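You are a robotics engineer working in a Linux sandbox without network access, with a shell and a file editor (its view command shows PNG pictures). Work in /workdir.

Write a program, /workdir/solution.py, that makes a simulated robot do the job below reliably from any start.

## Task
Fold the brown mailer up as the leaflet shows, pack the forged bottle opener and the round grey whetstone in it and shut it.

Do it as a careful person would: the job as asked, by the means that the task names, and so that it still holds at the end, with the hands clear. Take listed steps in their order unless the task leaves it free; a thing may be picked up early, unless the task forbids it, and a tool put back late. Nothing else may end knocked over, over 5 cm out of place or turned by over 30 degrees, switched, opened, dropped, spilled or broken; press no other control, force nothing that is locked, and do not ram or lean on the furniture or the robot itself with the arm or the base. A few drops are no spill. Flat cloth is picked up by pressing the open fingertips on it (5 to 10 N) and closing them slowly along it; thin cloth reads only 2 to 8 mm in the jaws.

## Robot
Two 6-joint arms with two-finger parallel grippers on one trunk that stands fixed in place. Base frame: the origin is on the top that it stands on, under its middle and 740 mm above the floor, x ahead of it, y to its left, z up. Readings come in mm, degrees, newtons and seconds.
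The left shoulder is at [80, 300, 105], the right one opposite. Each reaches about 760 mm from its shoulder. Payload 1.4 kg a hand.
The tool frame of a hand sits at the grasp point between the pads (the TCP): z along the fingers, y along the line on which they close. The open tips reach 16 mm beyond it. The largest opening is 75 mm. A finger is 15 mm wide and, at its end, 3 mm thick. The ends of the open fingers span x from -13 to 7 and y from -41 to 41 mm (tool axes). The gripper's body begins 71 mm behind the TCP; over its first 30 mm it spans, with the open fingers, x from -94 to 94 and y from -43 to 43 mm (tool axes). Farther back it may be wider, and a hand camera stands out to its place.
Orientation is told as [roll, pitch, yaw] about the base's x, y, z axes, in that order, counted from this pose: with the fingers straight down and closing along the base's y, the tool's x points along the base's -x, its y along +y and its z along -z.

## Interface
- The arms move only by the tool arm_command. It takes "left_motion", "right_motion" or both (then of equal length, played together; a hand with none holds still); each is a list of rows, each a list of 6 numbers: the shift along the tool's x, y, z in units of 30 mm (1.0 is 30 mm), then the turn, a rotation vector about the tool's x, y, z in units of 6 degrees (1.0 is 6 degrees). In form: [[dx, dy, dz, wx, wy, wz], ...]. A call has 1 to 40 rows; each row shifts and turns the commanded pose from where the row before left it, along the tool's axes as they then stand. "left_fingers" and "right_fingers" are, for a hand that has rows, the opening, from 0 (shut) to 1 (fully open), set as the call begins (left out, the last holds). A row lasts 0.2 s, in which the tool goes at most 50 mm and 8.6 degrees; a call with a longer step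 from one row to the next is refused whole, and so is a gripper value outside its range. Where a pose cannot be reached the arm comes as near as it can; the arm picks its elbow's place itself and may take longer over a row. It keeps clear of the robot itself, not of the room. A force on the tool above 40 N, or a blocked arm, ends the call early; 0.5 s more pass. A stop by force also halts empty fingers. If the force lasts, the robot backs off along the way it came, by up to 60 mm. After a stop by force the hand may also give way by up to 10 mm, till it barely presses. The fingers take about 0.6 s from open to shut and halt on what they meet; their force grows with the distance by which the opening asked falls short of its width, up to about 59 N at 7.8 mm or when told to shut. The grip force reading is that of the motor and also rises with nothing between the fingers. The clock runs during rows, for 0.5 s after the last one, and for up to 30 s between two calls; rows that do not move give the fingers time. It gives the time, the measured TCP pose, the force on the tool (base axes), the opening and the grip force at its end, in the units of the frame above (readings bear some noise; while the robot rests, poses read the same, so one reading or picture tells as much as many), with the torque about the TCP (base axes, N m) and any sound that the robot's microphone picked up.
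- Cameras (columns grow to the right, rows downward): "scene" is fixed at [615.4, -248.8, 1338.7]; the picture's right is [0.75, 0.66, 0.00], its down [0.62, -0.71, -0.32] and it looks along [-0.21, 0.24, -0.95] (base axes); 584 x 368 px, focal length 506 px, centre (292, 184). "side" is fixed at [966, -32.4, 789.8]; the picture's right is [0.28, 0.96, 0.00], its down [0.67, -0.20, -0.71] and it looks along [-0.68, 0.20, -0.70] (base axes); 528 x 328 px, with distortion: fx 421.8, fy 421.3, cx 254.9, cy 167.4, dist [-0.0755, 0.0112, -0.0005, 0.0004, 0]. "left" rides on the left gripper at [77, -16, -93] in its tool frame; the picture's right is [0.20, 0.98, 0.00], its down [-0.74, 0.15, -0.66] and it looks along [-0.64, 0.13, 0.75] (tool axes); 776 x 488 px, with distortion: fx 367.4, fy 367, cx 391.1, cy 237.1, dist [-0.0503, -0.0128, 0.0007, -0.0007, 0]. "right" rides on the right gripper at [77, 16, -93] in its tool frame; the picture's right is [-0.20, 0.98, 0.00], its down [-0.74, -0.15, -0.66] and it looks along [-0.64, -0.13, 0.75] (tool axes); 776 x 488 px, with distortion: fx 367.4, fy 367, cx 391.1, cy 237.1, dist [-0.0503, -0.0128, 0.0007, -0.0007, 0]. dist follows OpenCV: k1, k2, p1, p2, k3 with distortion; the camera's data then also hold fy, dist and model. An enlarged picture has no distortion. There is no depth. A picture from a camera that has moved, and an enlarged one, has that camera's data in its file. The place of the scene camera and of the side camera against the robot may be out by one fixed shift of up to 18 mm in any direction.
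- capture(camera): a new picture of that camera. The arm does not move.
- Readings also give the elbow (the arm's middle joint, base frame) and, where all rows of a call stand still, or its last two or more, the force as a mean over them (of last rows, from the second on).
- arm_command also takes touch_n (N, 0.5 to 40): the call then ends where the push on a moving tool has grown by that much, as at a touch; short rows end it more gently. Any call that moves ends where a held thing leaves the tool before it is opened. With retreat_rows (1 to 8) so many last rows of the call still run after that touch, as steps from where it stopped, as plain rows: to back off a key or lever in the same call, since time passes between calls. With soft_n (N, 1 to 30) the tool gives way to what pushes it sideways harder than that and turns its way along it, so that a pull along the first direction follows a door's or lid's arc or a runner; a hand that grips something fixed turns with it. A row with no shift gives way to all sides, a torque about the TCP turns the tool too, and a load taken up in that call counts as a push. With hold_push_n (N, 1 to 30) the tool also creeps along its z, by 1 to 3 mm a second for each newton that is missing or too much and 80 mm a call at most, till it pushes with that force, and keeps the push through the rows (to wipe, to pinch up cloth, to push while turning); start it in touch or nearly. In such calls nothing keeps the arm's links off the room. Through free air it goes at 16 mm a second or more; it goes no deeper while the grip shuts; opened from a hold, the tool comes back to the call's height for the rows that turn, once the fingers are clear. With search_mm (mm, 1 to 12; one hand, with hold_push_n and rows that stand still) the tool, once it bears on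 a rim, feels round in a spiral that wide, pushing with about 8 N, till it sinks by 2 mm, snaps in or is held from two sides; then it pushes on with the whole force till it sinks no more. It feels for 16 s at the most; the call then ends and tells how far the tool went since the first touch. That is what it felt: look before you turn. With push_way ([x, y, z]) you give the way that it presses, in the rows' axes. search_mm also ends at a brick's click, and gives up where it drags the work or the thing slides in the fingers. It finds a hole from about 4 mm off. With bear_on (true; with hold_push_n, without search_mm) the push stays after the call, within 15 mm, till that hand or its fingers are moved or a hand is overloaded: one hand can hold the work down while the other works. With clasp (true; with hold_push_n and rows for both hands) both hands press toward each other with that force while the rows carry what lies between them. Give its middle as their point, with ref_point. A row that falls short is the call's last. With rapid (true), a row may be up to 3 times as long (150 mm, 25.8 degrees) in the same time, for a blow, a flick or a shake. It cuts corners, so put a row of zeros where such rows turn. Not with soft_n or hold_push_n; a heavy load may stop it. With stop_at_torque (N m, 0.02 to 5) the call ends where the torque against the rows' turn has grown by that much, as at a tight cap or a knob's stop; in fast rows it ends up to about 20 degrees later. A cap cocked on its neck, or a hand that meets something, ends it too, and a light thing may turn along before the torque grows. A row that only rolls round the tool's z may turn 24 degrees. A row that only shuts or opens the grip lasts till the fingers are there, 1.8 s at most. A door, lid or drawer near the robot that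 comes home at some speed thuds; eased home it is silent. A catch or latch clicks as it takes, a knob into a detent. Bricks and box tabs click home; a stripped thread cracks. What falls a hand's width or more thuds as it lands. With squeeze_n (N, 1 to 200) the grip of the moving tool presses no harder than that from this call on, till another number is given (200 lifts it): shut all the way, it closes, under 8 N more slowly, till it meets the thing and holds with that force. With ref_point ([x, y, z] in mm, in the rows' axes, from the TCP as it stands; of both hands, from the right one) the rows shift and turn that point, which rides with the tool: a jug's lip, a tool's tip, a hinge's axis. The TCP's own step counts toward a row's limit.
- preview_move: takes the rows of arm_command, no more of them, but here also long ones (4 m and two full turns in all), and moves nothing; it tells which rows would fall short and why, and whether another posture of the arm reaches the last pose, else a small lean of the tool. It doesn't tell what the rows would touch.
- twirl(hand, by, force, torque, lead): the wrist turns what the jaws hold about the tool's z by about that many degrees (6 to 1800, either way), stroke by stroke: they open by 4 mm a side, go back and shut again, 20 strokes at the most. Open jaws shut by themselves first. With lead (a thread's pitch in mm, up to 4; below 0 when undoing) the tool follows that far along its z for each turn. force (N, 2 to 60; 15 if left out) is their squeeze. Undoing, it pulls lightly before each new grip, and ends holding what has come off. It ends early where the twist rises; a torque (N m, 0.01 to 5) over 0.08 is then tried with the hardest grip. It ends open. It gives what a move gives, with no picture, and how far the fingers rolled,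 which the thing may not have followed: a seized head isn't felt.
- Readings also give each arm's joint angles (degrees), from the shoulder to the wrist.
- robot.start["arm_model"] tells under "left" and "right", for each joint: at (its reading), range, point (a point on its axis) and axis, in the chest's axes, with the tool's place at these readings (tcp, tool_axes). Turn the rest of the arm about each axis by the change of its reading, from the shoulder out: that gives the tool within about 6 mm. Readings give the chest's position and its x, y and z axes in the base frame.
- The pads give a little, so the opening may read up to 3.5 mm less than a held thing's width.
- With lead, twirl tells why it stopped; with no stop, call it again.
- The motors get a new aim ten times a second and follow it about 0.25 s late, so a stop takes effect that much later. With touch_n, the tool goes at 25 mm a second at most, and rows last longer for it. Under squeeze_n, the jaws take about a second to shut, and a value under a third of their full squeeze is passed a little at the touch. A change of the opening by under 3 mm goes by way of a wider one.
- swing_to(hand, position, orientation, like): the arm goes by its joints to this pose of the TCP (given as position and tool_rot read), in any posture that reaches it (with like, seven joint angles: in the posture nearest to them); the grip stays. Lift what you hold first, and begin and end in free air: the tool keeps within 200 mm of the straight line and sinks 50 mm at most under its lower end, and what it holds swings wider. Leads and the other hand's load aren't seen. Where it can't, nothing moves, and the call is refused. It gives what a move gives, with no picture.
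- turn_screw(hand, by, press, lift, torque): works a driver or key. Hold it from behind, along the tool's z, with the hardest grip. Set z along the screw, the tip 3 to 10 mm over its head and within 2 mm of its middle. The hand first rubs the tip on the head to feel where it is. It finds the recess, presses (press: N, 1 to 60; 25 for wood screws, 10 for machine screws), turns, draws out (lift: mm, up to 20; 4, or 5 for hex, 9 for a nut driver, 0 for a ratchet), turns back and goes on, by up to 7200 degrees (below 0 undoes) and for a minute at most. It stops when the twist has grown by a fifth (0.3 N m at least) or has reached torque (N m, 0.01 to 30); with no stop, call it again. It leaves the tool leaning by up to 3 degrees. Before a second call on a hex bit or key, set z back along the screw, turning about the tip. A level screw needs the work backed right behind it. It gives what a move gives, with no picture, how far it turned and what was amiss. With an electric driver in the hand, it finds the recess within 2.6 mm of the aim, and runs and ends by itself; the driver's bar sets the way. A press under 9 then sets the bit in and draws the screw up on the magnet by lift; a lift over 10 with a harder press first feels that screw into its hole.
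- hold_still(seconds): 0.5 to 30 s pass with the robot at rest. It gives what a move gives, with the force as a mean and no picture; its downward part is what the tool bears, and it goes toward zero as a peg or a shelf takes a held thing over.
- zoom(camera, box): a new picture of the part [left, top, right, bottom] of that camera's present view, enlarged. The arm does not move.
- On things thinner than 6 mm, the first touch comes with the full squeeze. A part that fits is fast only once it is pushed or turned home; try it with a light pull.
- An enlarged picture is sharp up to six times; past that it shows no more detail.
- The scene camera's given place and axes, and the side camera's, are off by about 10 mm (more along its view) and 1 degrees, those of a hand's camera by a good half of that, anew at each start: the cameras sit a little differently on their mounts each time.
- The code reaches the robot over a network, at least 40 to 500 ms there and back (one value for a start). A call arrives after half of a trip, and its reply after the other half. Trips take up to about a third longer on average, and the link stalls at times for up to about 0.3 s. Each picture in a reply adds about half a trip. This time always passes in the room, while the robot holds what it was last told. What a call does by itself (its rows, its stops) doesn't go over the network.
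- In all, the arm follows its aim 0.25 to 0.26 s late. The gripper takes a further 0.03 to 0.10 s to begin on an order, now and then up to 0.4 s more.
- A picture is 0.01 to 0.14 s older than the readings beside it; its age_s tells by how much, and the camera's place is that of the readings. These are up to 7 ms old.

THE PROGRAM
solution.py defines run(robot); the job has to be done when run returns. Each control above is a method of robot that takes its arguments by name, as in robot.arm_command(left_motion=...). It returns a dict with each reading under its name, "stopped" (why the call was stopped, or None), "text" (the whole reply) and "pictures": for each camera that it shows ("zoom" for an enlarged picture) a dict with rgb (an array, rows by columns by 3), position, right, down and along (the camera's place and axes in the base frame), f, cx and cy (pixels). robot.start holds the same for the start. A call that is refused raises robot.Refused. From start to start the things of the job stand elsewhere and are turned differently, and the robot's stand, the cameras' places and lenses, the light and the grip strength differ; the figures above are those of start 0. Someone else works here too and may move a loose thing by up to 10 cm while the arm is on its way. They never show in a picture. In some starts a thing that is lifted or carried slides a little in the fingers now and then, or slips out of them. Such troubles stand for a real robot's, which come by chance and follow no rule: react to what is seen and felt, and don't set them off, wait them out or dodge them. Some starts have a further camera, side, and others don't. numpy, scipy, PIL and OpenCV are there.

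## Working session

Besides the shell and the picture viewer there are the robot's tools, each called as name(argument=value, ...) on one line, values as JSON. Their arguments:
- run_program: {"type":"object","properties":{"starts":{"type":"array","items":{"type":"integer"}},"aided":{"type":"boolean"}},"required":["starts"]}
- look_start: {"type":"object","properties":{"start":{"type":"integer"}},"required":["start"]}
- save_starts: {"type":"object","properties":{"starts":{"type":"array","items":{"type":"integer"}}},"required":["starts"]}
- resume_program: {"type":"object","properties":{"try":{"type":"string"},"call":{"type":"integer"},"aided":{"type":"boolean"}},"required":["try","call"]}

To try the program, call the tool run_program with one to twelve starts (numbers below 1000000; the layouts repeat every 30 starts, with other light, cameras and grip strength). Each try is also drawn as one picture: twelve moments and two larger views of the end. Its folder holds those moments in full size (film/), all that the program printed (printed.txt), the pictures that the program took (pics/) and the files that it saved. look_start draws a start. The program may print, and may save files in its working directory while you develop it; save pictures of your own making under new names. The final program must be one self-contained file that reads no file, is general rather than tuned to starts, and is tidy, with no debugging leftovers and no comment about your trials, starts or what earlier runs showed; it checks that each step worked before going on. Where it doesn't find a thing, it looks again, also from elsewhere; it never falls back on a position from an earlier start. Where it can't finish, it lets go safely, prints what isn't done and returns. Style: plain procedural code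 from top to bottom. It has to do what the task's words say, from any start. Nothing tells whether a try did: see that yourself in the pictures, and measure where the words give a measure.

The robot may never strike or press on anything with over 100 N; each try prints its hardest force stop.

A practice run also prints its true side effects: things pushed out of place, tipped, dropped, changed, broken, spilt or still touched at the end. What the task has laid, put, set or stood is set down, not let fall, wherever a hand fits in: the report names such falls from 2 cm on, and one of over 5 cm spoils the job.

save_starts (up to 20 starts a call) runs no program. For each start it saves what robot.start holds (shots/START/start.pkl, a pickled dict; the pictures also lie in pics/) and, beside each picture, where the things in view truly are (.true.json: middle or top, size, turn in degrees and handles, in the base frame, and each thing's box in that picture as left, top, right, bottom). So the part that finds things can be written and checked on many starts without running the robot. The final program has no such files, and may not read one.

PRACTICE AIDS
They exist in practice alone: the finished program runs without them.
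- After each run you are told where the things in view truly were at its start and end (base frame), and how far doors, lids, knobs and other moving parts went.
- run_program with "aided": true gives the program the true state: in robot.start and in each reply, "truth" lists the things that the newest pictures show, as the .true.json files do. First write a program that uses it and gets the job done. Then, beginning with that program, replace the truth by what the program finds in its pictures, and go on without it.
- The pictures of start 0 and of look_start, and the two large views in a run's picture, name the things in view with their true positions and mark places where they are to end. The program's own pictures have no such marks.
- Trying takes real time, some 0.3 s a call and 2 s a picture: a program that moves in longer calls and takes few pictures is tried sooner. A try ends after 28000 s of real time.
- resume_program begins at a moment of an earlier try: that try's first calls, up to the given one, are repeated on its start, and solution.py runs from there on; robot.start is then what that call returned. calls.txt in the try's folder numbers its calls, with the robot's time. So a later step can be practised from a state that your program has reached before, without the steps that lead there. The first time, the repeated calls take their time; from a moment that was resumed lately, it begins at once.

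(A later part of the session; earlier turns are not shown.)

```bash
cd /workdir; cat dev/job.py dev/fold.py
```

```text
# Where the mailer is folded (x, y, yaw), and where its middle is kept while it is turned there.
BENCH, TURNING_SPOT, MIDDLE = np.array([230.0, 4, -90]), np.array([236.0, 4]), np.array([0, 40.0, 0])
ALOFT = [0, -5, 62, 70, 90, 0]
HAND = {1: "right", -1: "left"}
TAG = {1: "+", -1: "-"}
X, Y = np.array([1.0, 0, 0]), np.array([0, 1.0, 0])


def to_box(point):
    centre, frame = box_frame()
    return frame.T @ (np.array(point, float) - centre)


def hand_goal(hand):
    """Where the fingertips were last sent, in the box's frame."""
    place, axes = forward(hand, state["goal"][hand] + offsets(hand))
    return to_box(place + axes @ TIP)


def wrapped(degrees):
    return (degrees + 180) % 360 - 180


def leaning(toward, tilt, camera):
    """Tool axes with the hand leaning that way from upright, and its camera on the given side."""
    return spin(np.cross(UP, toward), tilt) @ pointing(-UP, camera)


def posed(s, out, back, camera):
    """Tool axes of the hand on side s, leaning outward and toward the lid; its camera is outward (0) or in front (90)."""
    lean = np.array([s * out, back, 1e-9])
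    return leaning(lean * [1, 1, 0] + 1e-9 * X, np.hypot(out, back), spin(UP, -s * camera) @ X * s)


def facing(hand, place, tilt=12, roll=60):
    """Tool axes at a place for a hand that leans toward its own shoulder, its camera rolled aside."""
    back = unit((to_box([60, 300 * SIDE[hand], 0]) - place) * [1, 1, 0])
    return leaning(back, tilt, spin(UP, roll * SIDE[hand]) @ back)


def both(waypoints, step=20, turn=6, **options):
    """Moves several hands at once along straight lines."""
    play({hand: trace(hand, way, step, turn) for hand, way in waypoints.items()}, **options)


def grip(hand, opening, squeeze=200, rest=2):
    play({hand: []}, {hand: opening}, rest, squeeze_n=squeeze)


def lift(*hands, by=40):
    """Takes the strain out of the arms where they stand, then lifts the hands."""
    ways = {}
    for hand in hands:
        place, axes = hand_pose(hand)
        ways[hand] = [pose(place, axes, push=(0, 0, -4))] if state["extra"][hand].any() else []
        ways[hand] += [pose(place + 4 * UP, axes), pose(place + by * UP, axes)]
    both(ways, step=12)


def bear_down(spots, force):
    """Sets fingertips on the card: {hand: (place, axes)}."""
    both({hand: [pose(place + 12 * UP, axes)] for hand, (place, axes) in spots.items()})
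    both({hand: [pose(place - UP, axes), pose(place - UP, axes, push=-force * UP)] for hand, (place, axes) in spots.items()}, step=5)


def rise():
    """Takes both hands straight up, above all that stands on the table, and ahead of their shoulders."""
    ways = {}
    for hand in SIDE:
        place, axes = hand_pose(hand)
        back = facing(hand, place, 0, 0)[:, 0]
        ways[hand] = [pose([*place[:2], z], spin(np.cross(UP, back), tilt) @ axes) for z, tilt in ((140, 8), (220, 24), (320, 44))]
    both(ways, step=30)
    swing({hand: [ALOFT] for hand in SIDE})


def on_card(point, margin=14):
    ring = point[:2] + margin * np.array([(np.cos(a), np.sin(a)) for a in np.arange(12) * np.pi / 6] + [(0, 0)])
    return np.any([inside(name, ring, 0.1) for name in NAMES], 0).all()


def slide(grips, goal):
    """Slides the flat mailer toward (x, y, yaw) under one fingertip or two: {hand: point of the card}."""
    force, creep = 8.0, 1.2
    bear_down({hand: (p, facing(hand, p)) for hand, p in grips.items()}, force)
    middle, angle = np.mean(list(grips.values()), 0), wrapped(goal[2] - state["belief"][2])
    shift = to_box([*goal[:2], 0] + spin(UP, goal[2]) @ middle) - middle
    count = int(max(np.linalg.norm(shift) / 14, abs(angle) / 4)) + 2
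    ways = {}
    for hand, p in grips.items():
        path = [middle + t * shift + spin(UP, t * angle) @ (p - middle) - UP for t in np.linspace(0, creep, count + 1)]
        ways[hand] = [pose(b, facing(hand, b), push=force * (0.5 * unit(b - a + 1e-6) - UP)) for a, b in zip(path, path[1:])]
    both(ways, step=50, turn=30)
    lift(*grips)
    state["belief"][:3] = goal
    find_flat(grips)


def find_flat(hands):
    """Finds the flat mailer again near where it was thought to be, under these hands."""
    expected = state["belief"][:3].copy()
    for camera in ["scene", *hands]:
        found, _ = find_blank(picture(camera), expected, 130, expected[2] + np.arange(-40, 41, 2))
        if found is not None:
            state["belief"][:3] = found
            doubt(12, 3)
            if any(look(hand, reaches=WIDE, share=0.55) for hand in hands):
                if camera == "scene":
                    state["shift"][camera][:2] += state["belief"][:2] - found[:2]
                return
    raise Stuck("the mailer is not where it was expected")


def hover(grips):
    """Brings hands over points of the flat card, looks, and shuts the fingers."""
    known = {hand: hand in state["calibrated"] for hand in grips}
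    travel({hand: [pose(p + 45 * UP, facing(hand, p))] for hand, p in grips.items()}, {hand: 0 if known[hand] else 75 for hand in grips})
    state["calibrated"] |= {hand for hand in grips if not known[hand] and find_mount(hand)}
    if not any([look(hand, reaches=WIDE, share=0.55) for hand in grips]):
        find_flat(grips)
    if not all(known.values()):
        play({hand: [] for hand in grips}, {hand: 0 for hand in grips}, 2)


WIDE = (40, 24, 12, 6, 4, 3)


def spot_for(yaw):
    """The mailer's place when its middle is on the turning spot."""
    return np.r_[TURNING_SPOT - (spin(UP, yaw) @ MIDDLE)[:2], yaw]


def elbow_room(hand, point):
    """How freely a hand works at a point: neither too near the robot nor too far from it."""
    reach = np.linalg.norm(to_box([60, 300 * SIDE[hand], 0]) - point)
    return min(reach - 200, 520 - reach, np.linalg.norm(to_box([10, 0, 0]) - point) - 160, 60)


def best_spot(hands):
    """The hand and the point of the flat card at which it works most freely."""
    options = [(hand, np.array([x, y, CARD])) for hand in hands for x in (-75, 0, 75) for y in (-85, -20, 40, 90, 160)]
    return max(options, key=lambda option: elbow_room(*option) - np.linalg.norm(option[1] - MIDDLE) / 4)


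def place_mailer():
    """Slides the flat mailer in front of the robot and turns its lid away from it."""
    for _ in range(12):
        miss = BENCH - state["belief"][:3]
        miss[2] = wrapped(miss[2])
        goal = spot_for(state["belief"][2])
        if np.linalg.norm(miss[:2]) < 14 and abs(miss[2]) < 4:
            return
        if np.linalg.norm(goal[:2] - state["belief"][:2]) > (35 if abs(miss[2]) > 20 else 65):
            hand, point = best_spot(SIDE)
            grips = {hand: point}
            swing({other: [ALOFT] for other in SIDE if other != hand})
        elif abs(miss[2]) > 20:
            stroke = miss[2] / np.ceil((abs(miss[2]) - 8) / 55)
            across = spin(UP, 90 - 0.58 * stroke - state["belief"][2]) @ X * 125
            middles = sorted((np.array([x, y, CARD]) for x in range(-40, 41, 5) for y in range(-10, 81, 5)), key=lambda p: np.linalg.norm(p - MIDDLE))
            middle = next(p for p in middles if on_card(p + across) and on_card(p - across))
            grips, goal = {"left": middle + across, "right": middle - across}, spot_for(state["belief"][2] + stroke)
        else:
            grips, goal = {HAND[s]: np.array([128.0 * s, 35, CARD]) for s in HAND}, BENCH
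        hover(grips)
        slide(grips, goal)
        say("slid")
    raise Stuck("the mailer would not slide into place")


def fold(name):
    return state["folds"].get(name, 0.0)


def on_panel(name, folds, x, y, off=0.0):
    """The point that lies that far off a panel's outer face, and the panel's axes, at these folds."""
    turns, shifts = panel_frames({**state["folds"], **folds})
    i = NAMES.index(name)
    return turns[i] @ [x, y, -off] + shifts[i], turns[i]


def prise():
    """Lifts the front wall off the table: one finger pins the base, the other holds the wall's edge by friction."""
    hand, flat, length, peak = "right", leaning(X, 12, X), 58.6, 58
    side, inset, level, skew = np.sign(flat[1, 1]), 12.0, CARD, 0.0

    def rolled(roll, opening, back=0, force=0):
        axes = spin(-X, roll + skew) @ flat
        return pose([45, inset - 52.5, level - 1] - back * axes[:, 2], axes, TIP + side * opening / 2 * Y, -force * UP)

    def edge(angle):
        run, rise = inset + length * np.cos(np.radians(angle)), length * np.sin(np.radians(angle))
        return np.hypot(run, rise), np.degrees(np.arctan2(rise, run))

    def touched(roll, finger):
        move(hand, [rolled(roll, 75, 3), rolled(roll, 75), rolled(roll, 75, 0, 10)], step=5, turn=3, rest=1)
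        return hand_pose(hand, TIP + finger * side * 38.5 * Y)[0][2]

    travel({hand: [rolled(-2, 75, 70), rolled(-2, 75, 25)]}, {hand: 75})
    see(hand, {"front": 8})
    for attempt in range(6):
        angle = max(fold("front"), 0)
        if angle >= 19:
            say("prised", hand)
            return
        inset = np.sqrt(70.5 ** 2 - (length * np.sin(np.radians(angle))) ** 2) - length * np.cos(np.radians(angle))
        (span, slope), (end_span, end_slope) = edge(angle), edge(peak)
        start = max(slope - 10, -2.5 - 0.5 * (attempt % 2))
        end, narrow = start + end_slope - slope, np.cos(np.radians(slope - start))
        move(hand, [rolled(start, 75, 25), rolled(start, 75, 8)], step=10)
        see(hand, {"front": 8})
        if angle < 3:
            table, card = touched(-8, -1), touched(4, 1)
            level, skew = card, np.degrees((table - card + CARD) / 77)
            print("   touched", round(table, 1), round(card, 1), round(skew, 1))
            move(hand, [rolled(start, 75, 4)])
        move(hand, [rolled(start, 75), rolled(start, 75, 0, 13)], step=5)
        say("  landed %.1f" % start, hand)
        move(hand, [rolled(start, span * narrow, 0, 13)], 45, rest=7, squeeze_n=11)
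        say("  pinched %.1f" % (span * narrow), hand)
        move(hand, [rolled(start, span * narrow, 0, 22)], 45, rest=1, squeeze_n=15)
        say("  pinched %.1f" % (span * narrow), hand)
        move(hand, [rolled(start + k * (end - start), (span + k * k * (end_span - span)) * narrow, 0, 22) for k in (0.25, 0.5, 0.75, 1)], turn=2.5, rest=5)
        say("  rolled %.1f" % (end_span * narrow), hand)
        move(hand, [rolled(end, 75, 0, 15)], 75, rest=1, squeeze_n=200)
        move(hand, [rolled(end, 75, -1, 3), rolled(end - 10, 75, 25)], step=10)
        doubt(2, 1)
        state["folds"]["front"] = max(fold("front"), 14)
        see(hand, {"front": 12})
    if fold("front") < 15:
        raise Stuck("the front wall would not come off the table")


def porch(s, camera=45):
    """Where the hand on side s waits and looks, clear of the flaps."""
    return pose([190 * s, -5, 95], posed(s, 18, -8, camera))


def withdraw(s, shift, *way, end=True):
    """Takes a hand off the card by a shift, then along that way to its porch."""
    hand = HAND[s]
    place, axes = hand_pose(hand)
    ease = [pose(place, axes, push=-3 * UP), pose(place + 3 * UP, axes)] if state["extra"][hand].any() else []
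    move(hand, ease + [pose(place + shift, axes), *way] + [porch(s)] * end, step=25, turn=8)


def hold(s, place, axes, force=20, way=(), up=70, loose=None, opening=0):
    """Presses the mailer on the table with a hand's shut fingers."""
    place = np.array(place, float)
    move(HAND[s], [*way, pose(place + up * UP, axes), pose(place + 22 * UP, axes)], opening, step=25, turn=8)
    doubt(3, 1.5)
    look(HAND[s], loose)
    move(HAND[s], [pose(place + 5 * UP, axes), pose(place - UP, axes)] + [pose(place - UP, axes, push=-k * force * UP) for k in (0.4, 0.7, 1)], step=8)


def behind_front(angle, out, push=0.0, away=0.0, up=0.0, opening=40):
    """The right hand's nearer finger on the front wall: at its edge while it is low, then on its outer face."""
    axes = spin(X, 15) @ posed(1, out, 0, 0)
    depth = np.clip(58.6 * np.sin(np.radians(angle)) - 4, 4, 15) if angle < 75 else 0
    place = on_panel("front", {"front": angle}, 25, -111.1 + 14 * (angle >= 75))[0]
    point = [0, -np.sign(axes[1, 1]) * opening / 2, 16 - depth]
    return pose(place - away * Y + up * UP, axes, point, push * spin(-X, angle - 90 if angle > 90 else -(90 - angle) / 3) @ Y)


def grasp_front():
    """Draws the front wall upright and takes it between the right hand's fingers."""
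    angle = fold("front")
    move("right", [behind_front(angle, 30, away=12, up=60), behind_front(angle, 30, away=12, up=14)], 40)
    doubt(2, 1)
    look("right", {"front": 5})
    angle = fold("front")
    move("right", [behind_front(angle, 30, away=9), behind_front(angle, 30, 1)], step=6); say("met", "right")
    for angles in (np.arange(angle, 50, 8), (54, 64, 74, 88)):
        move("right", [behind_front(a, 24 + a / 4, 2.5) for a in angles], step=6); say("drawn", "right")
    move("right", [behind_front(88, 46, opening=12)], 12)
    move("right", [cranked(0, -10)], step=10)
    grip("right", 0); say("gripped", "right")
    if width("right") < 1:
        raise Stuck("the front wall is not between the fingers")
    state["folds"]["front"] = 80


def cranked(back, roll, slid=0.0, press=0.0, drive=0.0, away=0.0):
    """The right hand on the front wall, with the base swung up about the back crease; it rolls as far as it can."""
    axes = posed(1, 48, 0, 0)
    for short, less in product(range(0, 20, 2), range(25)):
        base, turn = spin(-X, back - short), spin(-X, roll - less)
        place = [25, 52.5 - slid, CARD / 2] + base @ Y * -105 + turn @ (32 * UP - away * axes[:, 2])
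        waypoint = pose(place, turn @ axes, push=base @ (press * Y + drive * UP))
        if solve("right", waypoint)[2] > 1.5:
            break
    return waypoint


def raise_front():
    """Folds the front wall well past upright with a fingertip, so that it stays standing."""
    angle = fold("front")
    move("right", [behind_front(angle, 30, away=12, up=40), behind_front(angle, 30, away=8)], 40)
    move("right", [behind_front(a, 30, 2) for a in np.arange(angle, 130, 10)] + [behind_front(142, 30, 4)], step=10); say("over", "right"); shot("front", (500, -100, 200))
    call("hold_still", seconds=12)
    move("right", [behind_front(a, 30) for a in (125, 100, 70)] + [behind_front(70, 30, away=6, up=40)], step=15)
    state["folds"]["front"] = 78
    look("right", {"front": 8}); say("front", "right")


def raise_back():
    """Creases the back wall: with it flat on the table, the base is swung right over it by the front wall."""
    withdraw(-1, [-20, 20, 30], end=False)
    move("right", [cranked(0, 4, 40, 0, -1)], step=10); say("nearer", "right")
    state["belief"][:2] -= 40 * box_frame()[1][:2, 1]
    state["folds"]["front"] = 94
    doubt(4, 2)
    hold(-1, [-50, 82, CARD], posed(-1, 33, 28, 8), 16, up=30)
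    move("right", [cranked(back, 4 + back / 5, 0, back / 18, 0.5 + back / 40) for back in range(8, 109, 10)], step=14); say("cranked", "right", "left"); shot("cranked", (500, -100, 200))
    withdraw(-1, [-25, 22, 15], pose([-215, 140, 80], posed(-1, 30, 15, 8)), pose([-260, 110, 130], posed(-1, 25, 0, 8)), end=False); say("left", "right")
    for back, roll in ((120, 32), (132, 39), (143, 45)):
        move("right", [cranked(back, roll, 0, 5, back / 32)], step=12); say("over", "right")
    move("right", [cranked(150, 45, 0, 5, 7)], step=12); say("over", "right")
    call("hold_still", seconds=25)
    move("right", [cranked(back, 4 + back / 4.5) for back in (126, 110, 90, 70, 50, 30, 15, 0)], step=16); say("flat", "right"); shot("flat", (500, -100, 200))
    move("right", [cranked(0, -10, -40, 0, -1)], step=10)
    state["belief"][:2] += 40 * box_frame()[1][:2, 1]
    state["folds"].update(back=72, front=80)
    doubt(4, 2)
    hold(-1, [-60, 22, CARD], posed(-1, 30, -3, 0), way=[porch(-1)], up=90, loose={"back": 8, "lid": 4})
    grip("right", 30)
    move("right", [cranked(0, -12, away=65)]); say("free")
    state["folds"].update(front=45)
    look("right", {"front": 10, "back": 8}); say("free"); shot("free", (500, -100, 200))


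def fold_ear(s, wall):
    """Sweeps an ear far round with a fingertip, so that it stays turned in."""
    hand, name, sy = HAND[s], wall + " ear" + TAG[s], 1 if wall == "back" else -1
    stance = {"front": [(42, -13, 110), (44, -13, 110), (46, -13, 110), (48, -13, 112), (48, -13, 115)],
              "back": [(60, 0, 80), (58, -10, 95), (54, -18, 112), (50, -25, 125), (45, -28, 133)]}[wall]

    def behind(angle, off=3.0, push=0.0, shift=(0, 0, 0)):
        place, panel = on_panel(name, {name: angle}, s * 129, sy * 74.5, off)
        axes = posed(s, *[np.interp(angle, (0, 35, 70, 105, 140), values) for values in zip(*stance)])
        return pose(place + np.array(shift) * [s, 1, 1], axes, push=push * panel[:, 2])

    move(hand, [pose([195 * s, sy * 45, 70], behind(0)[1]), behind(0, 18, 0, (42, 0, 26))], 0, step=25, turn=8)
    doubt(2, 1)
    look(hand, {wall: 4, name: 4})
    move(hand, [behind(0, 16)] + [behind(a, 3, 1.2) for a in range(0, 131, 15)] + [behind(142, 3, 1.6)], step=12, rest=15); say("swept", hand); shot(name, (400 * s, -200, 300))
    move(hand, [behind(a, 4) for a in (125, 100, 75)] + [behind(60, 10), behind(60, 14, 0, (30, 0, 25))], step=14)
    state["folds"][name] = 78
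    look(hand, {wall: 6, name: 8}); say("ear", hand)


def fold_ears(s):
    fold_ear(s, "front")
    fold_ear(s, "back")
    move(HAND[s], [porch(s)], step=25, turn=8)


def on_wall(s, tip=0.0, shift=0.0, press=0.0, away=0.0):
    """The hand on side s with the front wall between its fingers; the mailer tipped toward that side, or shifted."""
    axes = spin(X, 90 - fold("front")) @ posed(s, 33, 0, 0)
    place = on_panel("front", {}, 38 * s, -84.5, -CARD / 2)[0] - away * axes[:, 2]
    edge, turn = X * 99 * s, spin(s * Y, tip)
    return pose(edge + turn @ (place - edge) + shift * X, turn @ axes, push=-press * UP)


def grasp_wall(s, least):
    """Takes the front wall between the fingers of the hand on side s and holds it at least that steep."""
    hand = HAND[s]
    move(hand, [pose([110 * s, -60, 120], posed(s, 30, -8, 10)), on_wall(s, away=58)], 36, step=25, turn=8)
    doubt(3, 1.5)
    look(hand, {"front": 8})
    move(hand, [on_wall(s)], step=10)
    grip(hand, 0)
    state["folds"]["front"] = max(fold("front"), least)
    move(hand, [on_wall(s, press=3)], step=10); say("holding", hand)


def let_go_wall(s):
    move(HAND[s], [on_wall(s)])
    state["folds"]["front"] = 83
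    move(HAND[s], [on_wall(s)], rest=1)
    grip(HAND[s], 20)
    move(HAND[s], [on_wall(s, away=60)], step=15)


def follow(hand, x):
    """The mailer has gone along its length with this hand, which is at x on it."""
    state["belief"][:2] += (hand_pose(hand)[0][0] - x) * box_frame()[1][:2, 0]


def shift_mailer(s, aside):
    """The hand that holds the front wall slides the mailer along its length, to that far from the bench."""
    move(HAND[s], [on_wall(s, shift=aside + to_box([*BENCH[:2], 0])[0], press=1)], step=12)
    follow(HAND[s], on_wall(s)[0][0])
    doubt(4, 2)


def press_ears(s):
    """Presses both ears on side s down with the two fingertips, which holds the front and back walls upright."""
    hand, ears = HAND[s], {"front ear" + TAG[s]: -1, "back ear" + TAG[s]: 1}

    def astride(walls, up=0.0, force=0.0):
        front, back = (on_panel(name, walls, 132.2 * s, 99.4 * sy, -CARD / 2)[0] for name, sy in ears.items())
        across = unit(back - front)
        axes = pointing(np.cross(across, np.cross(posed(s, 25, 0, 0)[:, 2], across)), s * np.cross(across, UP))
        return pose((front + back) / 2 + up * UP, axes, push=-force * UP), np.linalg.norm(back - front) - 3

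    loose = {"front": 4, "back": 3, **dict.fromkeys(ears, 8)}
    for up in (50, 14):
        waypoint, opening = astride({}, up)
        move(hand, [waypoint], opening)
        doubt(2, 1)
        look(hand, loose)
    waypoint, opening = astride({})
    move(hand, [astride({}, 5)[0], waypoint, astride({}, 0, 5)[0]], opening, step=5); say("landed", hand)
    for t in (0.5, 1):
        waypoint, opening = astride({name: fold(name) + t * (goal - fold(name)) for name, goal in zip(loose, (93, 93, 90, 90))}, 0, 7)
        move(hand, [waypoint], opening, step=3, squeeze_n=8); say("pressed", hand)
    state["folds"].update(front=90, back=90)


def over_side(s, at, outer, curl, out, front, opening, push=0.0, off=2.0):
    """The hand on side s with its inner fingertip on the side flap, that far from the mailer's middle."""
    tag, top = TAG[s], min(curl * 0.5, 60)
    folds = {"outer" + tag: outer, "top" + tag: top, "inner" + tag: curl - top}
    place, panel = on_panel(("outer" if at < 160 else "inner") + tag, folds, at * s, -5, off)
    axes = posed(s, out, -front, 90)
    return pose(place, axes, TIP + Y * np.sign(-s * axes[0, 1]) * opening / 2, push * panel[:, 2])


def raise_side(s, least):
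    """One hand tips the mailer, so that the other gets a finger under the side flap and sweeps it up and over."""
    hand, holder = HAND[s], HAND[-s]
    grasp_wall(-s, least)
    shift_mailer(-s, -s * 30)
    start = over_side(s, 153, 33, 0, 50, 0, 24)
    move(hand, [pose([250 * s, 5, 80], posed(s, 42, 0, 90))], 24, step=25, turn=8)
    look(hand, {"back": 5}); say("shifted", hand, holder)
    before = hand_pose(holder)[0][0]
    move(holder, [on_wall(-s, tip=23)], turn=4); say("tipped", holder)
    move(hand, [pose([215 * s, -5, 45], *start[1:3]), start], step=15); shot("under", (0, -500, 200))
    move(holder, [on_wall(-s), on_wall(-s, press=16)], turn=4); say("lowered", hand, holder); shot("lowered", (0, -500, 200))
    follow(holder, before)
    rows = ((153, 48, 0, 48, 2), (153, 62, 0, 45, 5), (153, 76, 0, 42, 8))
    move(hand, [over_side(s, *row, 24, 1.5) for row in rows], step=8); say("raised", hand); shot("raised", (0, -500, 200))
    state["folds"]["front"] = 92
    move(holder, [on_wall(-s, press=16)])
    rows = ((170, 80, 6, 38, 11), (184, 88, 22, 34, 14), (194, 92, 46, 32, 16), (194, 94, 70, 28, 21), (194, 94, 96, 26, 26))
    move(hand, [over_side(s, *row, 60, 1.2) for row in rows], 60, step=9); say("over", hand, holder)
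    move(hand, [over_side(s, 194, 92, 102, 24, 27, 48, 1.5)], 48, step=8); say("caught", hand, holder)
    let_go_wall(-s)
    state["folds"].update({name + TAG[s]: angle for name, angle in (("outer", 88), ("top", 70), ("inner", 32), ("front ear", 90), ("back ear", 90))})
    shot("caught", (200, -500, 200)); mark("over" + TAG[s])


def roll_side(s):
    """Pinches the inner side wall down over the ears. Rolling the shut fingers outward lifts its tabs
    over the floor; rolling them inward drives the tabs into their slots."""
    hand, tag = HAND[s], TAG[s]

    def rolled(out, force=0.0):
        return pose(place, posed(s, out, -27, 90), push=-force * UP)

    for curl, out, opening in ((116, 19, 41), (132, 8, 35), (146, -4, 30), (152, -13, 27)):
        move(hand, [over_side(s, 192, 90, curl, out, 27, opening, off=0)], opening, step=8, rest=1, squeeze_n=30); say("pinch", hand); fine(tag)
        follow(hand, hand_goal(hand)[0])
    place = hand_pose(hand)[0] + 3 * s * X + 2 * UP
    move(hand, [rolled(-13)], 0, rest=2); say("shut", hand); fine(tag)
    for out in (-7, -2, 3, 8):
        move(hand, [rolled(out)], turn=1); say("roll", hand); fine(tag)
        if width(hand) < 10:
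            break
    place = hand_pose(hand)[0]
    for out in (-9, -13, -17):
        move(hand, [rolled(out, 8)], turn=1); say("back", hand); fine(tag)
        if "click" in state["reply"]["text"]:
            break
    move(hand, [rolled(-8)], 26, rest=1, squeeze_n=200); say("opened", hand); fine(tag)
    mark("rolled" + tag)
    follow(hand, 95.5 * s + hand_pose(hand)[0][0] - place[0])
    place = np.array([93.0 * s, -5, 62])
    move(hand, [pose(place + 14 * UP, rolled(0)[1])], step=10)
    move(hand, [pose(place + 10 * UP, rolled(0)[1])], 0, rest=2)
    move(hand, [rolled(0, force) for force in (0, 6, 11, 16)], step=4); say("home", hand); fine(tag)
    state["folds"].update({name + tag: 90 for name in ("outer", "top", "inner", "front ear", "back ear")}, front=84, back=85)


def close_sides():
    for s in (1, -1):
        raise_side(s, 77 if s == 1 else 83)
        kept = state["belief"][:3].copy()
        if s == 1:
            press_ears(-s)
        else:
            hold(-s, [-95 * s, -18, 62], posed(-s, 43, -16, 90), 12, up=50)
        state["belief"][:3] = kept
        mark("pressed" + TAG[s])
        roll_side(s)
        withdraw(s, [15 * s, -10, 40])
        withdraw(-s, [-10 * s, 0, 40])
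        doubt(5, 2)
        look(HAND[s], {"front": 6, "back": 6}); say("side"); shot("side", (0, -500, 300)); fine(TAG[s])
        mark("side" + TAG[s])
```

```bash
cd /workdir; cat dev/carry.py
```

```text
# For each thing: the jaws' opening round it, the widths at which they hold it, and half its length.
JAWS = {OPENER: (40, 11, 25), STONE: (75, 48, 59)}
EXTENT = {OPENER: 67, STONE: 28}


def foot(hand):
    return np.array([60.0, 300 * SIDE[hand]])


def bearing(way):
    return np.degrees(np.arctan2(way[1], way[0]))


def heading_to(degrees):
    return np.array([np.cos(np.radians(degrees)), np.sin(np.radians(degrees))])


def from_box(x, y):
    centre, frame = box_frame()
    return (centre + frame @ [x, y, 0])[:2]


def on_table(stance, up=0.0, push=0.0):
    """The waypoint of a stance: the fingertips' x, y, z in the base frame, the heading toward which the hand leans
    and has its camera, that lean, and its lean aside."""
    x, y, z, heading, tilt, side = stance
    toward = spin(UP, heading - state["belief"][2]) @ X
    return pose(to_box([x, y, z + up]), spin(toward, side) @ leaning(toward, tilt, toward), push=-push * UP)


def across(hand, start, end):
    """Waypoints from one stance to another that keep clear of the arm's own foot."""
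    ends = np.array([start, end], float)
    ends[:, :2] -= foot(hand)
    ends[:, 3] = [wrapped(stance[3] - bearing(-stance[:2])) for stance in ends]
    least, way = np.linalg.norm(ends[:, :2], axis=1).min(), []
    for t in np.linspace(0, 1, 7)[1:]:
        stance = ends[0] + t * (ends[1] - ends[0])
        stance[3] += bearing(-stance[:2])
        stance[:2] = foot(hand) + stance[:2] * max(1, min(least + 150 * min(t, 1 - t), 260) / np.linalg.norm(stance[:2]))
        way.append(on_table(stance))
    return way


def leaflet_room(places):
    """How far places are from the leaflet's stand."""
    x, y, yaw = state["leaflet"]
    local = (places - [x, y]) @ spin(UP, yaw)[:2, :2]
    return np.linalg.norm(np.maximum(np.abs(local - [0, 96]) - [210, 96], 0), axis=-1)


def body_room(hand, waypoint):
    """Roughly how far a hand keeps from the robot's post and feet and from the leaflet."""
    place, axes = forward(hand, solve(hand, waypoint)[0])
    corners = [[x, y, z] for x, half, z in ((0, 25, 16), (-50, 35, -35), (-94, 43, -80), (104, 25, -105), (-44, 35, -190)) for y in (-half, half)]
    points = place + corners @ axes.T
    post = np.linalg.norm(points[:, :2] - [10, 0], axis=1) - np.where(points[:, 2] < 70, 62, 30)
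    feet = [np.linalg.norm(np.maximum(np.abs(points[:, :2] - foot(h)) - [0, 45] * (points[:, 2:] < 50), 0), axis=1) - 75 for h in SIDE]
    return min(post.min(), np.min(feet), leaflet_room(points[:, :2]).min() - 15)


def way_is_clear(hand, waypoints):
    """Asks the robot whether the arm gets through these waypoints without meeting itself."""
    goals = [solve(hand, waypoint) for waypoint in waypoints]
    if min(room for _, _, room in goals) < 1:
        return False
    rows, (p, r), q = [], state["aim"][hand], state["goal"][hand]
    for goal, _, _ in goals:
        count = min(int(np.abs(goal - q).max() / 8) + 1, 40 // len(goals))
        for t in np.arange(1, count + 1) / count:
            p1, r1 = forward(hand, q + t * (goal - q))
            rows.append([float(v) for v in np.r_[r.T @ (p1 - p) / 30, turn_of(r.T @ r1) / 6]])
            p, r = p1, r1
        q = goal
    return "fall short" not in call("preview_move", **{hand + "_motion": rows})["text"]


def lookouts():
    """Pictures of the table from ever more places; the arms move only when one more is asked for."""
    yield from map(picture, state["shift"])
    swing({hand: [ALOFT] for hand in SIDE}, dict.fromkeys(SIDE, 75))
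    for hand in SIDE:
        for turn, roll in ((0, 105), (35, 105), (35, -105), (0, -105)):
            swing({hand: [np.add(ALOFT, [turn, 0, 0, 12, 0, roll])]})
            pictures = [picture(hand)] + [picture("scene")] * (turn > 0 and roll > 0)
            swing({hand: [ALOFT]})
            yield from pictures


def search(name, pictures=()):
    """Looks for a thing all over the table, but not where a closer look has shown that it isn't."""
    best = None, 0.5
    for pic in chain(pictures, lookouts()):
        pic = {**pic, "mask": pic["mask"].copy()}
        for place in state["not at"][name]:
            (u, v), depth = project(pic, [*place[:2], 8])
            if depth > 100:
                cv2.circle(pic["mask"], (int(u), int(v)), int(40 * pic["f"] / depth), 1, -1)
        best = max(best, find_thing(name, pic, np.array([300.0, 0]), 720, 4.0), key=lambda match: match[1])
        print("   search", name, best)
        if best[1] > 0.64:
            break
    if best[0] is None:
        raise Stuck("the %s is nowhere to be seen" % name)
    state["things"][name] = best[0]


def grasps(name, hands):
    """Ways to take a thing, the best first: hand, shift along the opener, turn against the thing, lean and lean aside."""
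    x, y, yaw = state["things"][name]
    rated = []
    for hand in hands:
        home = bearing(foot(hand) - [x, y]) - yaw
        if name == STONE:
            ways = [(0, home + turn, 0) for turn in (0, -25, 25, -50, 50, -80, 80)]
        else:
            ways = [(shift, turn, side) for shift in (8, -15, -35) for turn in (0, 180) for side in (0, -10, 10, -20, 20, -30, 30)]
        for shift, turn, side in ways:
            for tilt in (25, 17, 32, 8, 37, 42, 46, -4):
                grasp = hand, shift, turn, tilt, side
                stations = [on_table(stance_for(state["things"][name], grasp), up) for up in (0, 25)]
                room = min(solve(hand, waypoint)[2] for waypoint in stations)
                if room > 2:
                    cost = abs(tilt - 25) + 1.5 * abs(side) + abs(shift - 8) / 2 + abs(wrapped(turn - home)) / 20
                    rated.append((cost - 2 * min(room, 10) - 1.5 * min(body_room(hand, stations[0]), 30), grasp))
    return [grasp for _, grasp in sorted(rated)]


def stance_for(thing, grasp):
    """The stance of a grasp on a thing that lies at (x, y, yaw)."""
    _, shift, turn, tilt, side = grasp
    place = thing[:2] + heading_to(thing[2]) * shift - heading_to(thing[2] + turn) * 4
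    return np.r_[place, max(2, tilt - 37), thing[2] + turn, tilt, side]


def overlook(hand, stance):
    """A stance above another, from which the camera looks down on its place."""
    above = np.r_[stance[:2], 50, stance[3], min(stance[4], 17), stance[5]]
    for _ in range(30):
        if solve(hand, on_table(above))[2] > 4:
            return above
        above[:2] += 8 * unit(foot(hand) - above[:2])
    return stance + [0, 0, 23, 0, 0, 0]


def descent(stance, margin=0):
    """The way down to a stance, or one that is that much nearer to the robot's post."""
    stance = np.r_[stance[:2] + margin * unit([10, 0] - stance[:2]), stance[2:]]
    return [on_table(stance, 20), on_table(stance)]


def gate(hand, z=88):
    """The stance beside the folded tray through which a hand comes and goes."""
    s = -SIDE[hand]
    return np.r_[from_box(230 * s, 48), z, state["belief"][2] + 90 - 100 * s, 22, 0]


def aside(s):
    """Where the hand on side s leaves the tray to the other."""
    return pose([255 * s, 15, 125], posed(s, 22, -4, 20))


def take(name, hands, tray):
    """Looks at a thing from near by, grips it and lifts it a little. Gives the grasp and the stance, or None."""
    for hand in hands:
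        if tray:
            travel({hand: [on_table(gate(hand))]})
        grip(hand, JAWS[name][0] + 8, rest=0)
        for grasp in grasps(name, [hand])[:25]:
            stance = stance_for(state["things"][name], grasp)
            above = overlook(hand, stance)
            way = across(hand, gate(hand), above) if tray else [on_table(above)]
            if way_is_clear(hand, way + descent(stance, 6)):
                break
        else:
            continue
        print("   grasp", name, grasp)
        travel({hand: way}, {hand: JAWS[name][0]})
        expected = state["things"].pop(name)
        found, score = find_thing(name, picture(hand), expected[:2], 150, 2.0)
        print("   near", found, score, expected)
        if score < 0.45:
            state["not at"][name].append(expected)
        else:
            found[2] = found[2] if name == OPENER else expected[2]
            state["things"][name] = found
            stance = stance_for(found, grasp)
            if np.linalg.norm(found[:2] - expected[:2]) < 55 and abs(wrapped(found[2] - expected[2])) < 25 and way_is_clear(hand, descent(stance, 4)):
                move(hand, descent(stance), step=10)
                grip(hand, 0)
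                if JAWS[name][1] < width(hand) < JAWS[name][2]:
                    state["carrying"] = name
                    move(hand, [on_table(stance, 25)], step=10); say("lifted", hand)
                    return grasp, stance + [0, 0, 25, 0, 0, 0]
                grip(hand, JAWS[name][0])
                move(hand, [on_table(stance, 25), on_table(above)])
        travel({hand: way[-2::-1] + [on_table(gate(hand))]}) if tray else swing({hand: [ALOFT]})
        return None
    raise Stuck("the %s is out of reach" % name)


def set_down(name, hand, stance, up):
    """Lowers the thing in the hand till it rests, lets go and lifts the hand that far."""
    if width(hand) < JAWS[name][1]:
        raise Slipped("the %s slipped out of the fingers" % name)
    move(hand, [on_table(stance, 10), on_table(stance), on_table(stance, 0, 2)], step=9); say("down", hand)
    state["carrying"] = None
    move(hand, [on_table(stance, 1)], width(hand) + 9, rest=2)
    move(hand, [on_table(stance, up)], step=15)


def ground_map(pictures):
    """Places on a grid, and how far each is from the table's edge and from whatever stands on the table."""
    cell, centre = 10.0, np.array([300.0, 0])
    seen = ground = 0
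    for pic in pictures:
        colour, valid = from_above(pic, centre, 800, cell, 0)
        light, warmth = ground_of(colour, valid)
        seen = seen + valid.astype(np.float32)
        ground = ground + (valid & (warmth > -0.05) & (warmth < 0.4) & (np.abs(light) < 0.4) & (colour[..., 1] > -0.05)).astype(np.float32)
    share = sum(weight * cv2.GaussianBlur(ground, (0, 0), blur) for weight, blur in ((1, 2), (0.05, 8)))
    share /= sum(weight * cv2.GaussianBlur(seen, (0, 0), blur) for weight, blur in ((1, 2), (0.05, 8))) + 0.002
    steps = np.arange(-800, 801, cell)
    grid = centre + np.stack(np.meshgrid(steps, steps), -1)
    free = share > 0.62
    for place in [[10, 0], *map(foot, SIDE), *state["things"].values(), state["belief"]]:
        free |= np.linalg.norm(grid - place[:2], axis=-1) < 65
    free |= leaflet_room(grid) < 40
    room = cv2.distanceTransform(free.astype(np.uint8), cv2.DIST_L2, 5) * cell
    labels = cv2.connectedComponents((room > 45).astype(np.uint8))[1]
    return grid, room * (labels == labels.flat[np.linalg.norm(grid - state["belief"][:2], axis=-1).argmin()])


def card_room(places):
    """How far places are from where the flat mailer lies, slides and turns."""
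    start, end = state["belief"][:3], spot_for(state["belief"][2])
    rim = EDGES[1][::6] @ spin(UP, start[2])[:2, :2].T
    room = np.linalg.norm(places - TURNING_SPOT, axis=-1) - 250
    for t in np.linspace(0, 1, 6):
        room = np.minimum(room, cKDTree(rim + start[:2] + t * (end - start)[:2]).query(places)[0])
    return room


def in_the_way(name):
    x, y, yaw = state["things"][name]
    return card_room(np.array([x, y]) + np.outer([-1, 0, 1], heading_to(yaw)) * (EXTENT[name] - 28)).min() < -5


def parking(name, hand, grid, room):
    """Places for a thing that is in the way, the best first, and the room that the best leaves. Where this hand
    has none, they are places at which the other hand can take the thing over."""
    def distance(place):
        return np.linalg.norm(grid - place[:2], axis=-1)

    other = state["things"][STONE if name == OPENER else OPENER]
    reach = distance(foot(hand))
    room = np.min([room - 70, distance(other) - 110, leaflet_room(grid) - 90, (reach - 200) / 2, 580 - reach, grid[..., 0] - 100], 0)
    clear = np.min([room, card_room(grid) - EXTENT[name], grid[..., 1] * SIDE[hand] - 80], 0)
    if clear.max() > -15:
        merit = np.minimum(clear, 45) - distance(state["things"][name]) / 40
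    else:
        merit = np.min([room, 520 - distance(foot(hand) * [1, -1]), grid[..., 0] - 160], 0).clip(None, 15) - distance(state["things"][name]) / 10
    return [grid.reshape(-1, 2)[i] for i in np.argsort(-merit, None)[:40:4]], clear.max()


def park(name, ground):
    """Moves a thing out of the mailer's way."""
    places = {hand: parking(name, hand, *ground) for hand in SIDE}
    taken = take(name, sorted(SIDE, key=lambda hand: -min(places[hand][1], 15) + np.linalg.norm(foot(hand) - state["things"][name][:2]) / 100), False)
    if taken:
        grasp, start = taken
        hand = grasp[0]
        for place, turn in ((place, turn) for place in places[hand][0] for turn in (0, 40, -40, 80, -80)):
            thing = np.r_[place, bearing(foot(hand if places[hand][1] > -15 else HAND[SIDE[hand]]) - place) + turn - grasp[2]]
            end = stance_for(thing, grasp)
            way = across(hand, start, end + [0, 0, 30, 0, 0, 0])
            if min(body_room(hand, waypoint) for waypoint in way[2:]) > 10 and way_is_clear(hand, way + [on_table(end)]):
                print("   park", thing, places[hand][1])
                move(hand, way, step=25)
                state["things"][name] = thing
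                break
        else:
            end = start - [0, 0, 25, 0, 0, 0]
        set_down(name, hand, end, 35)
        swing({hand: [ALOFT]})


def survey():
    """Finds the flat mailer, the leaflet and the two things, and gives a map of the table."""
    first = {camera: dict(state["robot"].start["pictures"][camera]) for camera in state["shift"]}
    for pic in first.values():
        pic["mask"] = robot_mask(pic)
    rise()
    best = None, 0.15
    for pic in chain(first.values(), lookouts()):
        best = max(best, find_blank(pic, np.array([300.0, 0]), 520, range(0, 360, 5)), key=lambda match: match[1])
        print("   blank", best)
        if best[1] > 0.55:
            break
    if best[0] is None:
        raise Stuck("the mailer is nowhere to be seen")
    state["belief"][:3] = best[0]
    for hand, point in sorted((best_spot([hand]) for hand in SIDE), key=lambda spot: -elbow_room(*spot)):
        if elbow_room(hand, point) > 0 or not state["calibrated"]:
            hover({hand: point})
            swing({hand: [ALOFT]})
    pictures = []
    for camera, shift in state["shift"].items():
        views = [picture(camera), settled(first[camera], camera)]
        found, score = find_blank(views[0], state["belief"][:2], 70, state["belief"][2] + np.arange(-4, 5, 2))
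        error = np.r_[state["belief"][:2] - found[:2], 0] if score > 0.3 else np.zeros(3)
        shift += error
        pictures += [{**pic, "position": pic["position"] + error} for pic in views]
    found, score = max(map(find_leaflet, pictures), key=lambda match: match[1])
    state["leaflet"] = found if score > 0.5 else np.array([9e3, 0, 0])
    print("   leaflet", found, score, state["shift"])
    for name in JAWS:
        search(name, pictures)
    return ground_map(pictures)


def clear_bench(ground):
    """Sets aside what lies where the mailer is to be slid and folded."""
    for name in JAWS:
        for _ in range(6):
            if name not in state["things"]:
                search(name)
            if not in_the_way(name):
                break
            park(name, ground)
        else:
            raise Stuck("the %s is still in the way" % name)


def tray_room(hand, stance, opening):
    """How far a hand keeps from the open tray's walls and lid."""
    place, axes = on_table(stance)[:2]
    fingers = [np.linspace(part[:-1], part[1:], 4) for part in (finger_points(opening, side) for side in (-1, 1))]
    body = [[x, y, -71] for x in (-94, -40, 10) for y in (-43, 43)] + [[x, y - 16 * SIDE[hand], -86] for x in (70, 81, 92, 104) for y in (-17, 0, 17)]
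    x, y, z = (place + (np.r_[np.reshape(fingers, (-1, 3)), body] - TIP) @ axes.T).T
    walls = np.maximum(np.abs(np.maximum(np.abs(x) - 95, np.abs(y) - 55)) - 5, z - 62)
    q = solve(hand, on_table(stance))[0]
    link = box_frame()[1].T @ about(2, -SIDE[hand] * np.radians(q[0])) @ about(1, np.radians(q[1:4].sum()))
    motor = place - axes @ (TOOL + TIP) - 95 * link[:, 0]
    return min(walls.min(), np.min(50 + 0.06 * z - y), 20 + 0.06 * motor[2] - motor[1])


def stances_in_tray(name, grasp):
    """Ways to lay a thing in the tray, the best first. The opener lies askew along the front wall, the stone behind its tail."""
    hand, shift, turn, tilt, side = grasp
    if name == OPENER:
        state["ring side"] = ring = -SIDE[hand] * (-1 if turn else 1)
        spots = [(ring * x, y, 90 - ring * (90 - skew)) for x, y, skew in ((22, -17, 18), (20, -13, 18), (18, -9, 20), (14, -8, 14))]
    else:
        spots = [(-state["ring side"] * x, y, -90 - turn) for x, y in ((36, 11), (32, 9), (28, 6))]
    rated = []
    for rank, (x, y, yaw) in enumerate(spots):
        for lean, aside in product((5, 10, 15, 20, 25, 30), (-16, -8, 0, 8, 16)):
            stance = stance_for(np.r_[from_box(x, y), state["belief"][2] + yaw], (hand, shift, turn, lean, aside))
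            stance[2] = CARD + max(2, tilt - 37) + np.radians(abs(lean - tilt)) * (EXTENT[name] - 10) * 0.7
            if min(solve(hand, on_table(stance, up))[2] for up in (0, 88 - stance[2])) > 2:
                room = tray_room(hand, stance, width(hand) + 9)
                rated.append((4 * rank + abs(lean - tilt) + abs(aside - side) - 4 * min(room, 5), room, *stance))
    print("   tray", np.array(sorted(rated)[:2]))
    return [np.array(row[2:]) for row in sorted(rated)]


def pack(name):
    """Carries a thing low over the table, lifts it over the side wall and lays it in the tray."""
    taken = take(name, sorted(SIDE, key=lambda hand: np.linalg.norm(foot(hand) - state["things"][name][:2])), True)
    if not taken:
        return False
    grasp, start = taken
    hand, s = grasp[0], -SIDE[grasp[0]]
    low = np.r_[gate(hand, start[2] + 5)[:4], min(grasp[3], 30), 0]
    move(hand, across(hand, start, low) + [on_table(gate(hand))], step=25); say("gate", hand)
    doubt(4, 2)
    look(hand, {"back": 3, "front": 3})
    for end in stances_in_tray(name, grasp)[:12]:
        over = np.r_[end[:2] - 14 * box_frame()[1][:2, 1] * (name == STONE), 88, end[3:]]
        way = [on_table(np.r_[from_box(130 * s, -18), 88, over[3] + wrapped(gate(hand)[3] - over[3]) / 4, over[4:]]), on_table(over)]
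        if way_is_clear(hand, way + [on_table(end)]):
            break
    else:
        raise Stuck("the %s cannot be brought into the tray" % name)
    move(hand, way + [on_table(end, 45)], step=18); say("over", hand)
    set_down(name, hand, end, 45)
    move(hand, way[::-1] + [on_table(gate(hand))], step=25)
    travel({hand: [aside(s)]})
    del state["things"][name]
    return True


def pack_things():
    travel({HAND[s]: [aside(s)] for s in HAND})
    for name in JAWS:
        for _ in range(5):
            if name not in state["things"]:
                search(name)
            if pack(name):
                break
        else:
            raise Stuck("the %s could not be picked up" % name)
    travel({HAND[s]: [porch(s)] for s in HAND})
```

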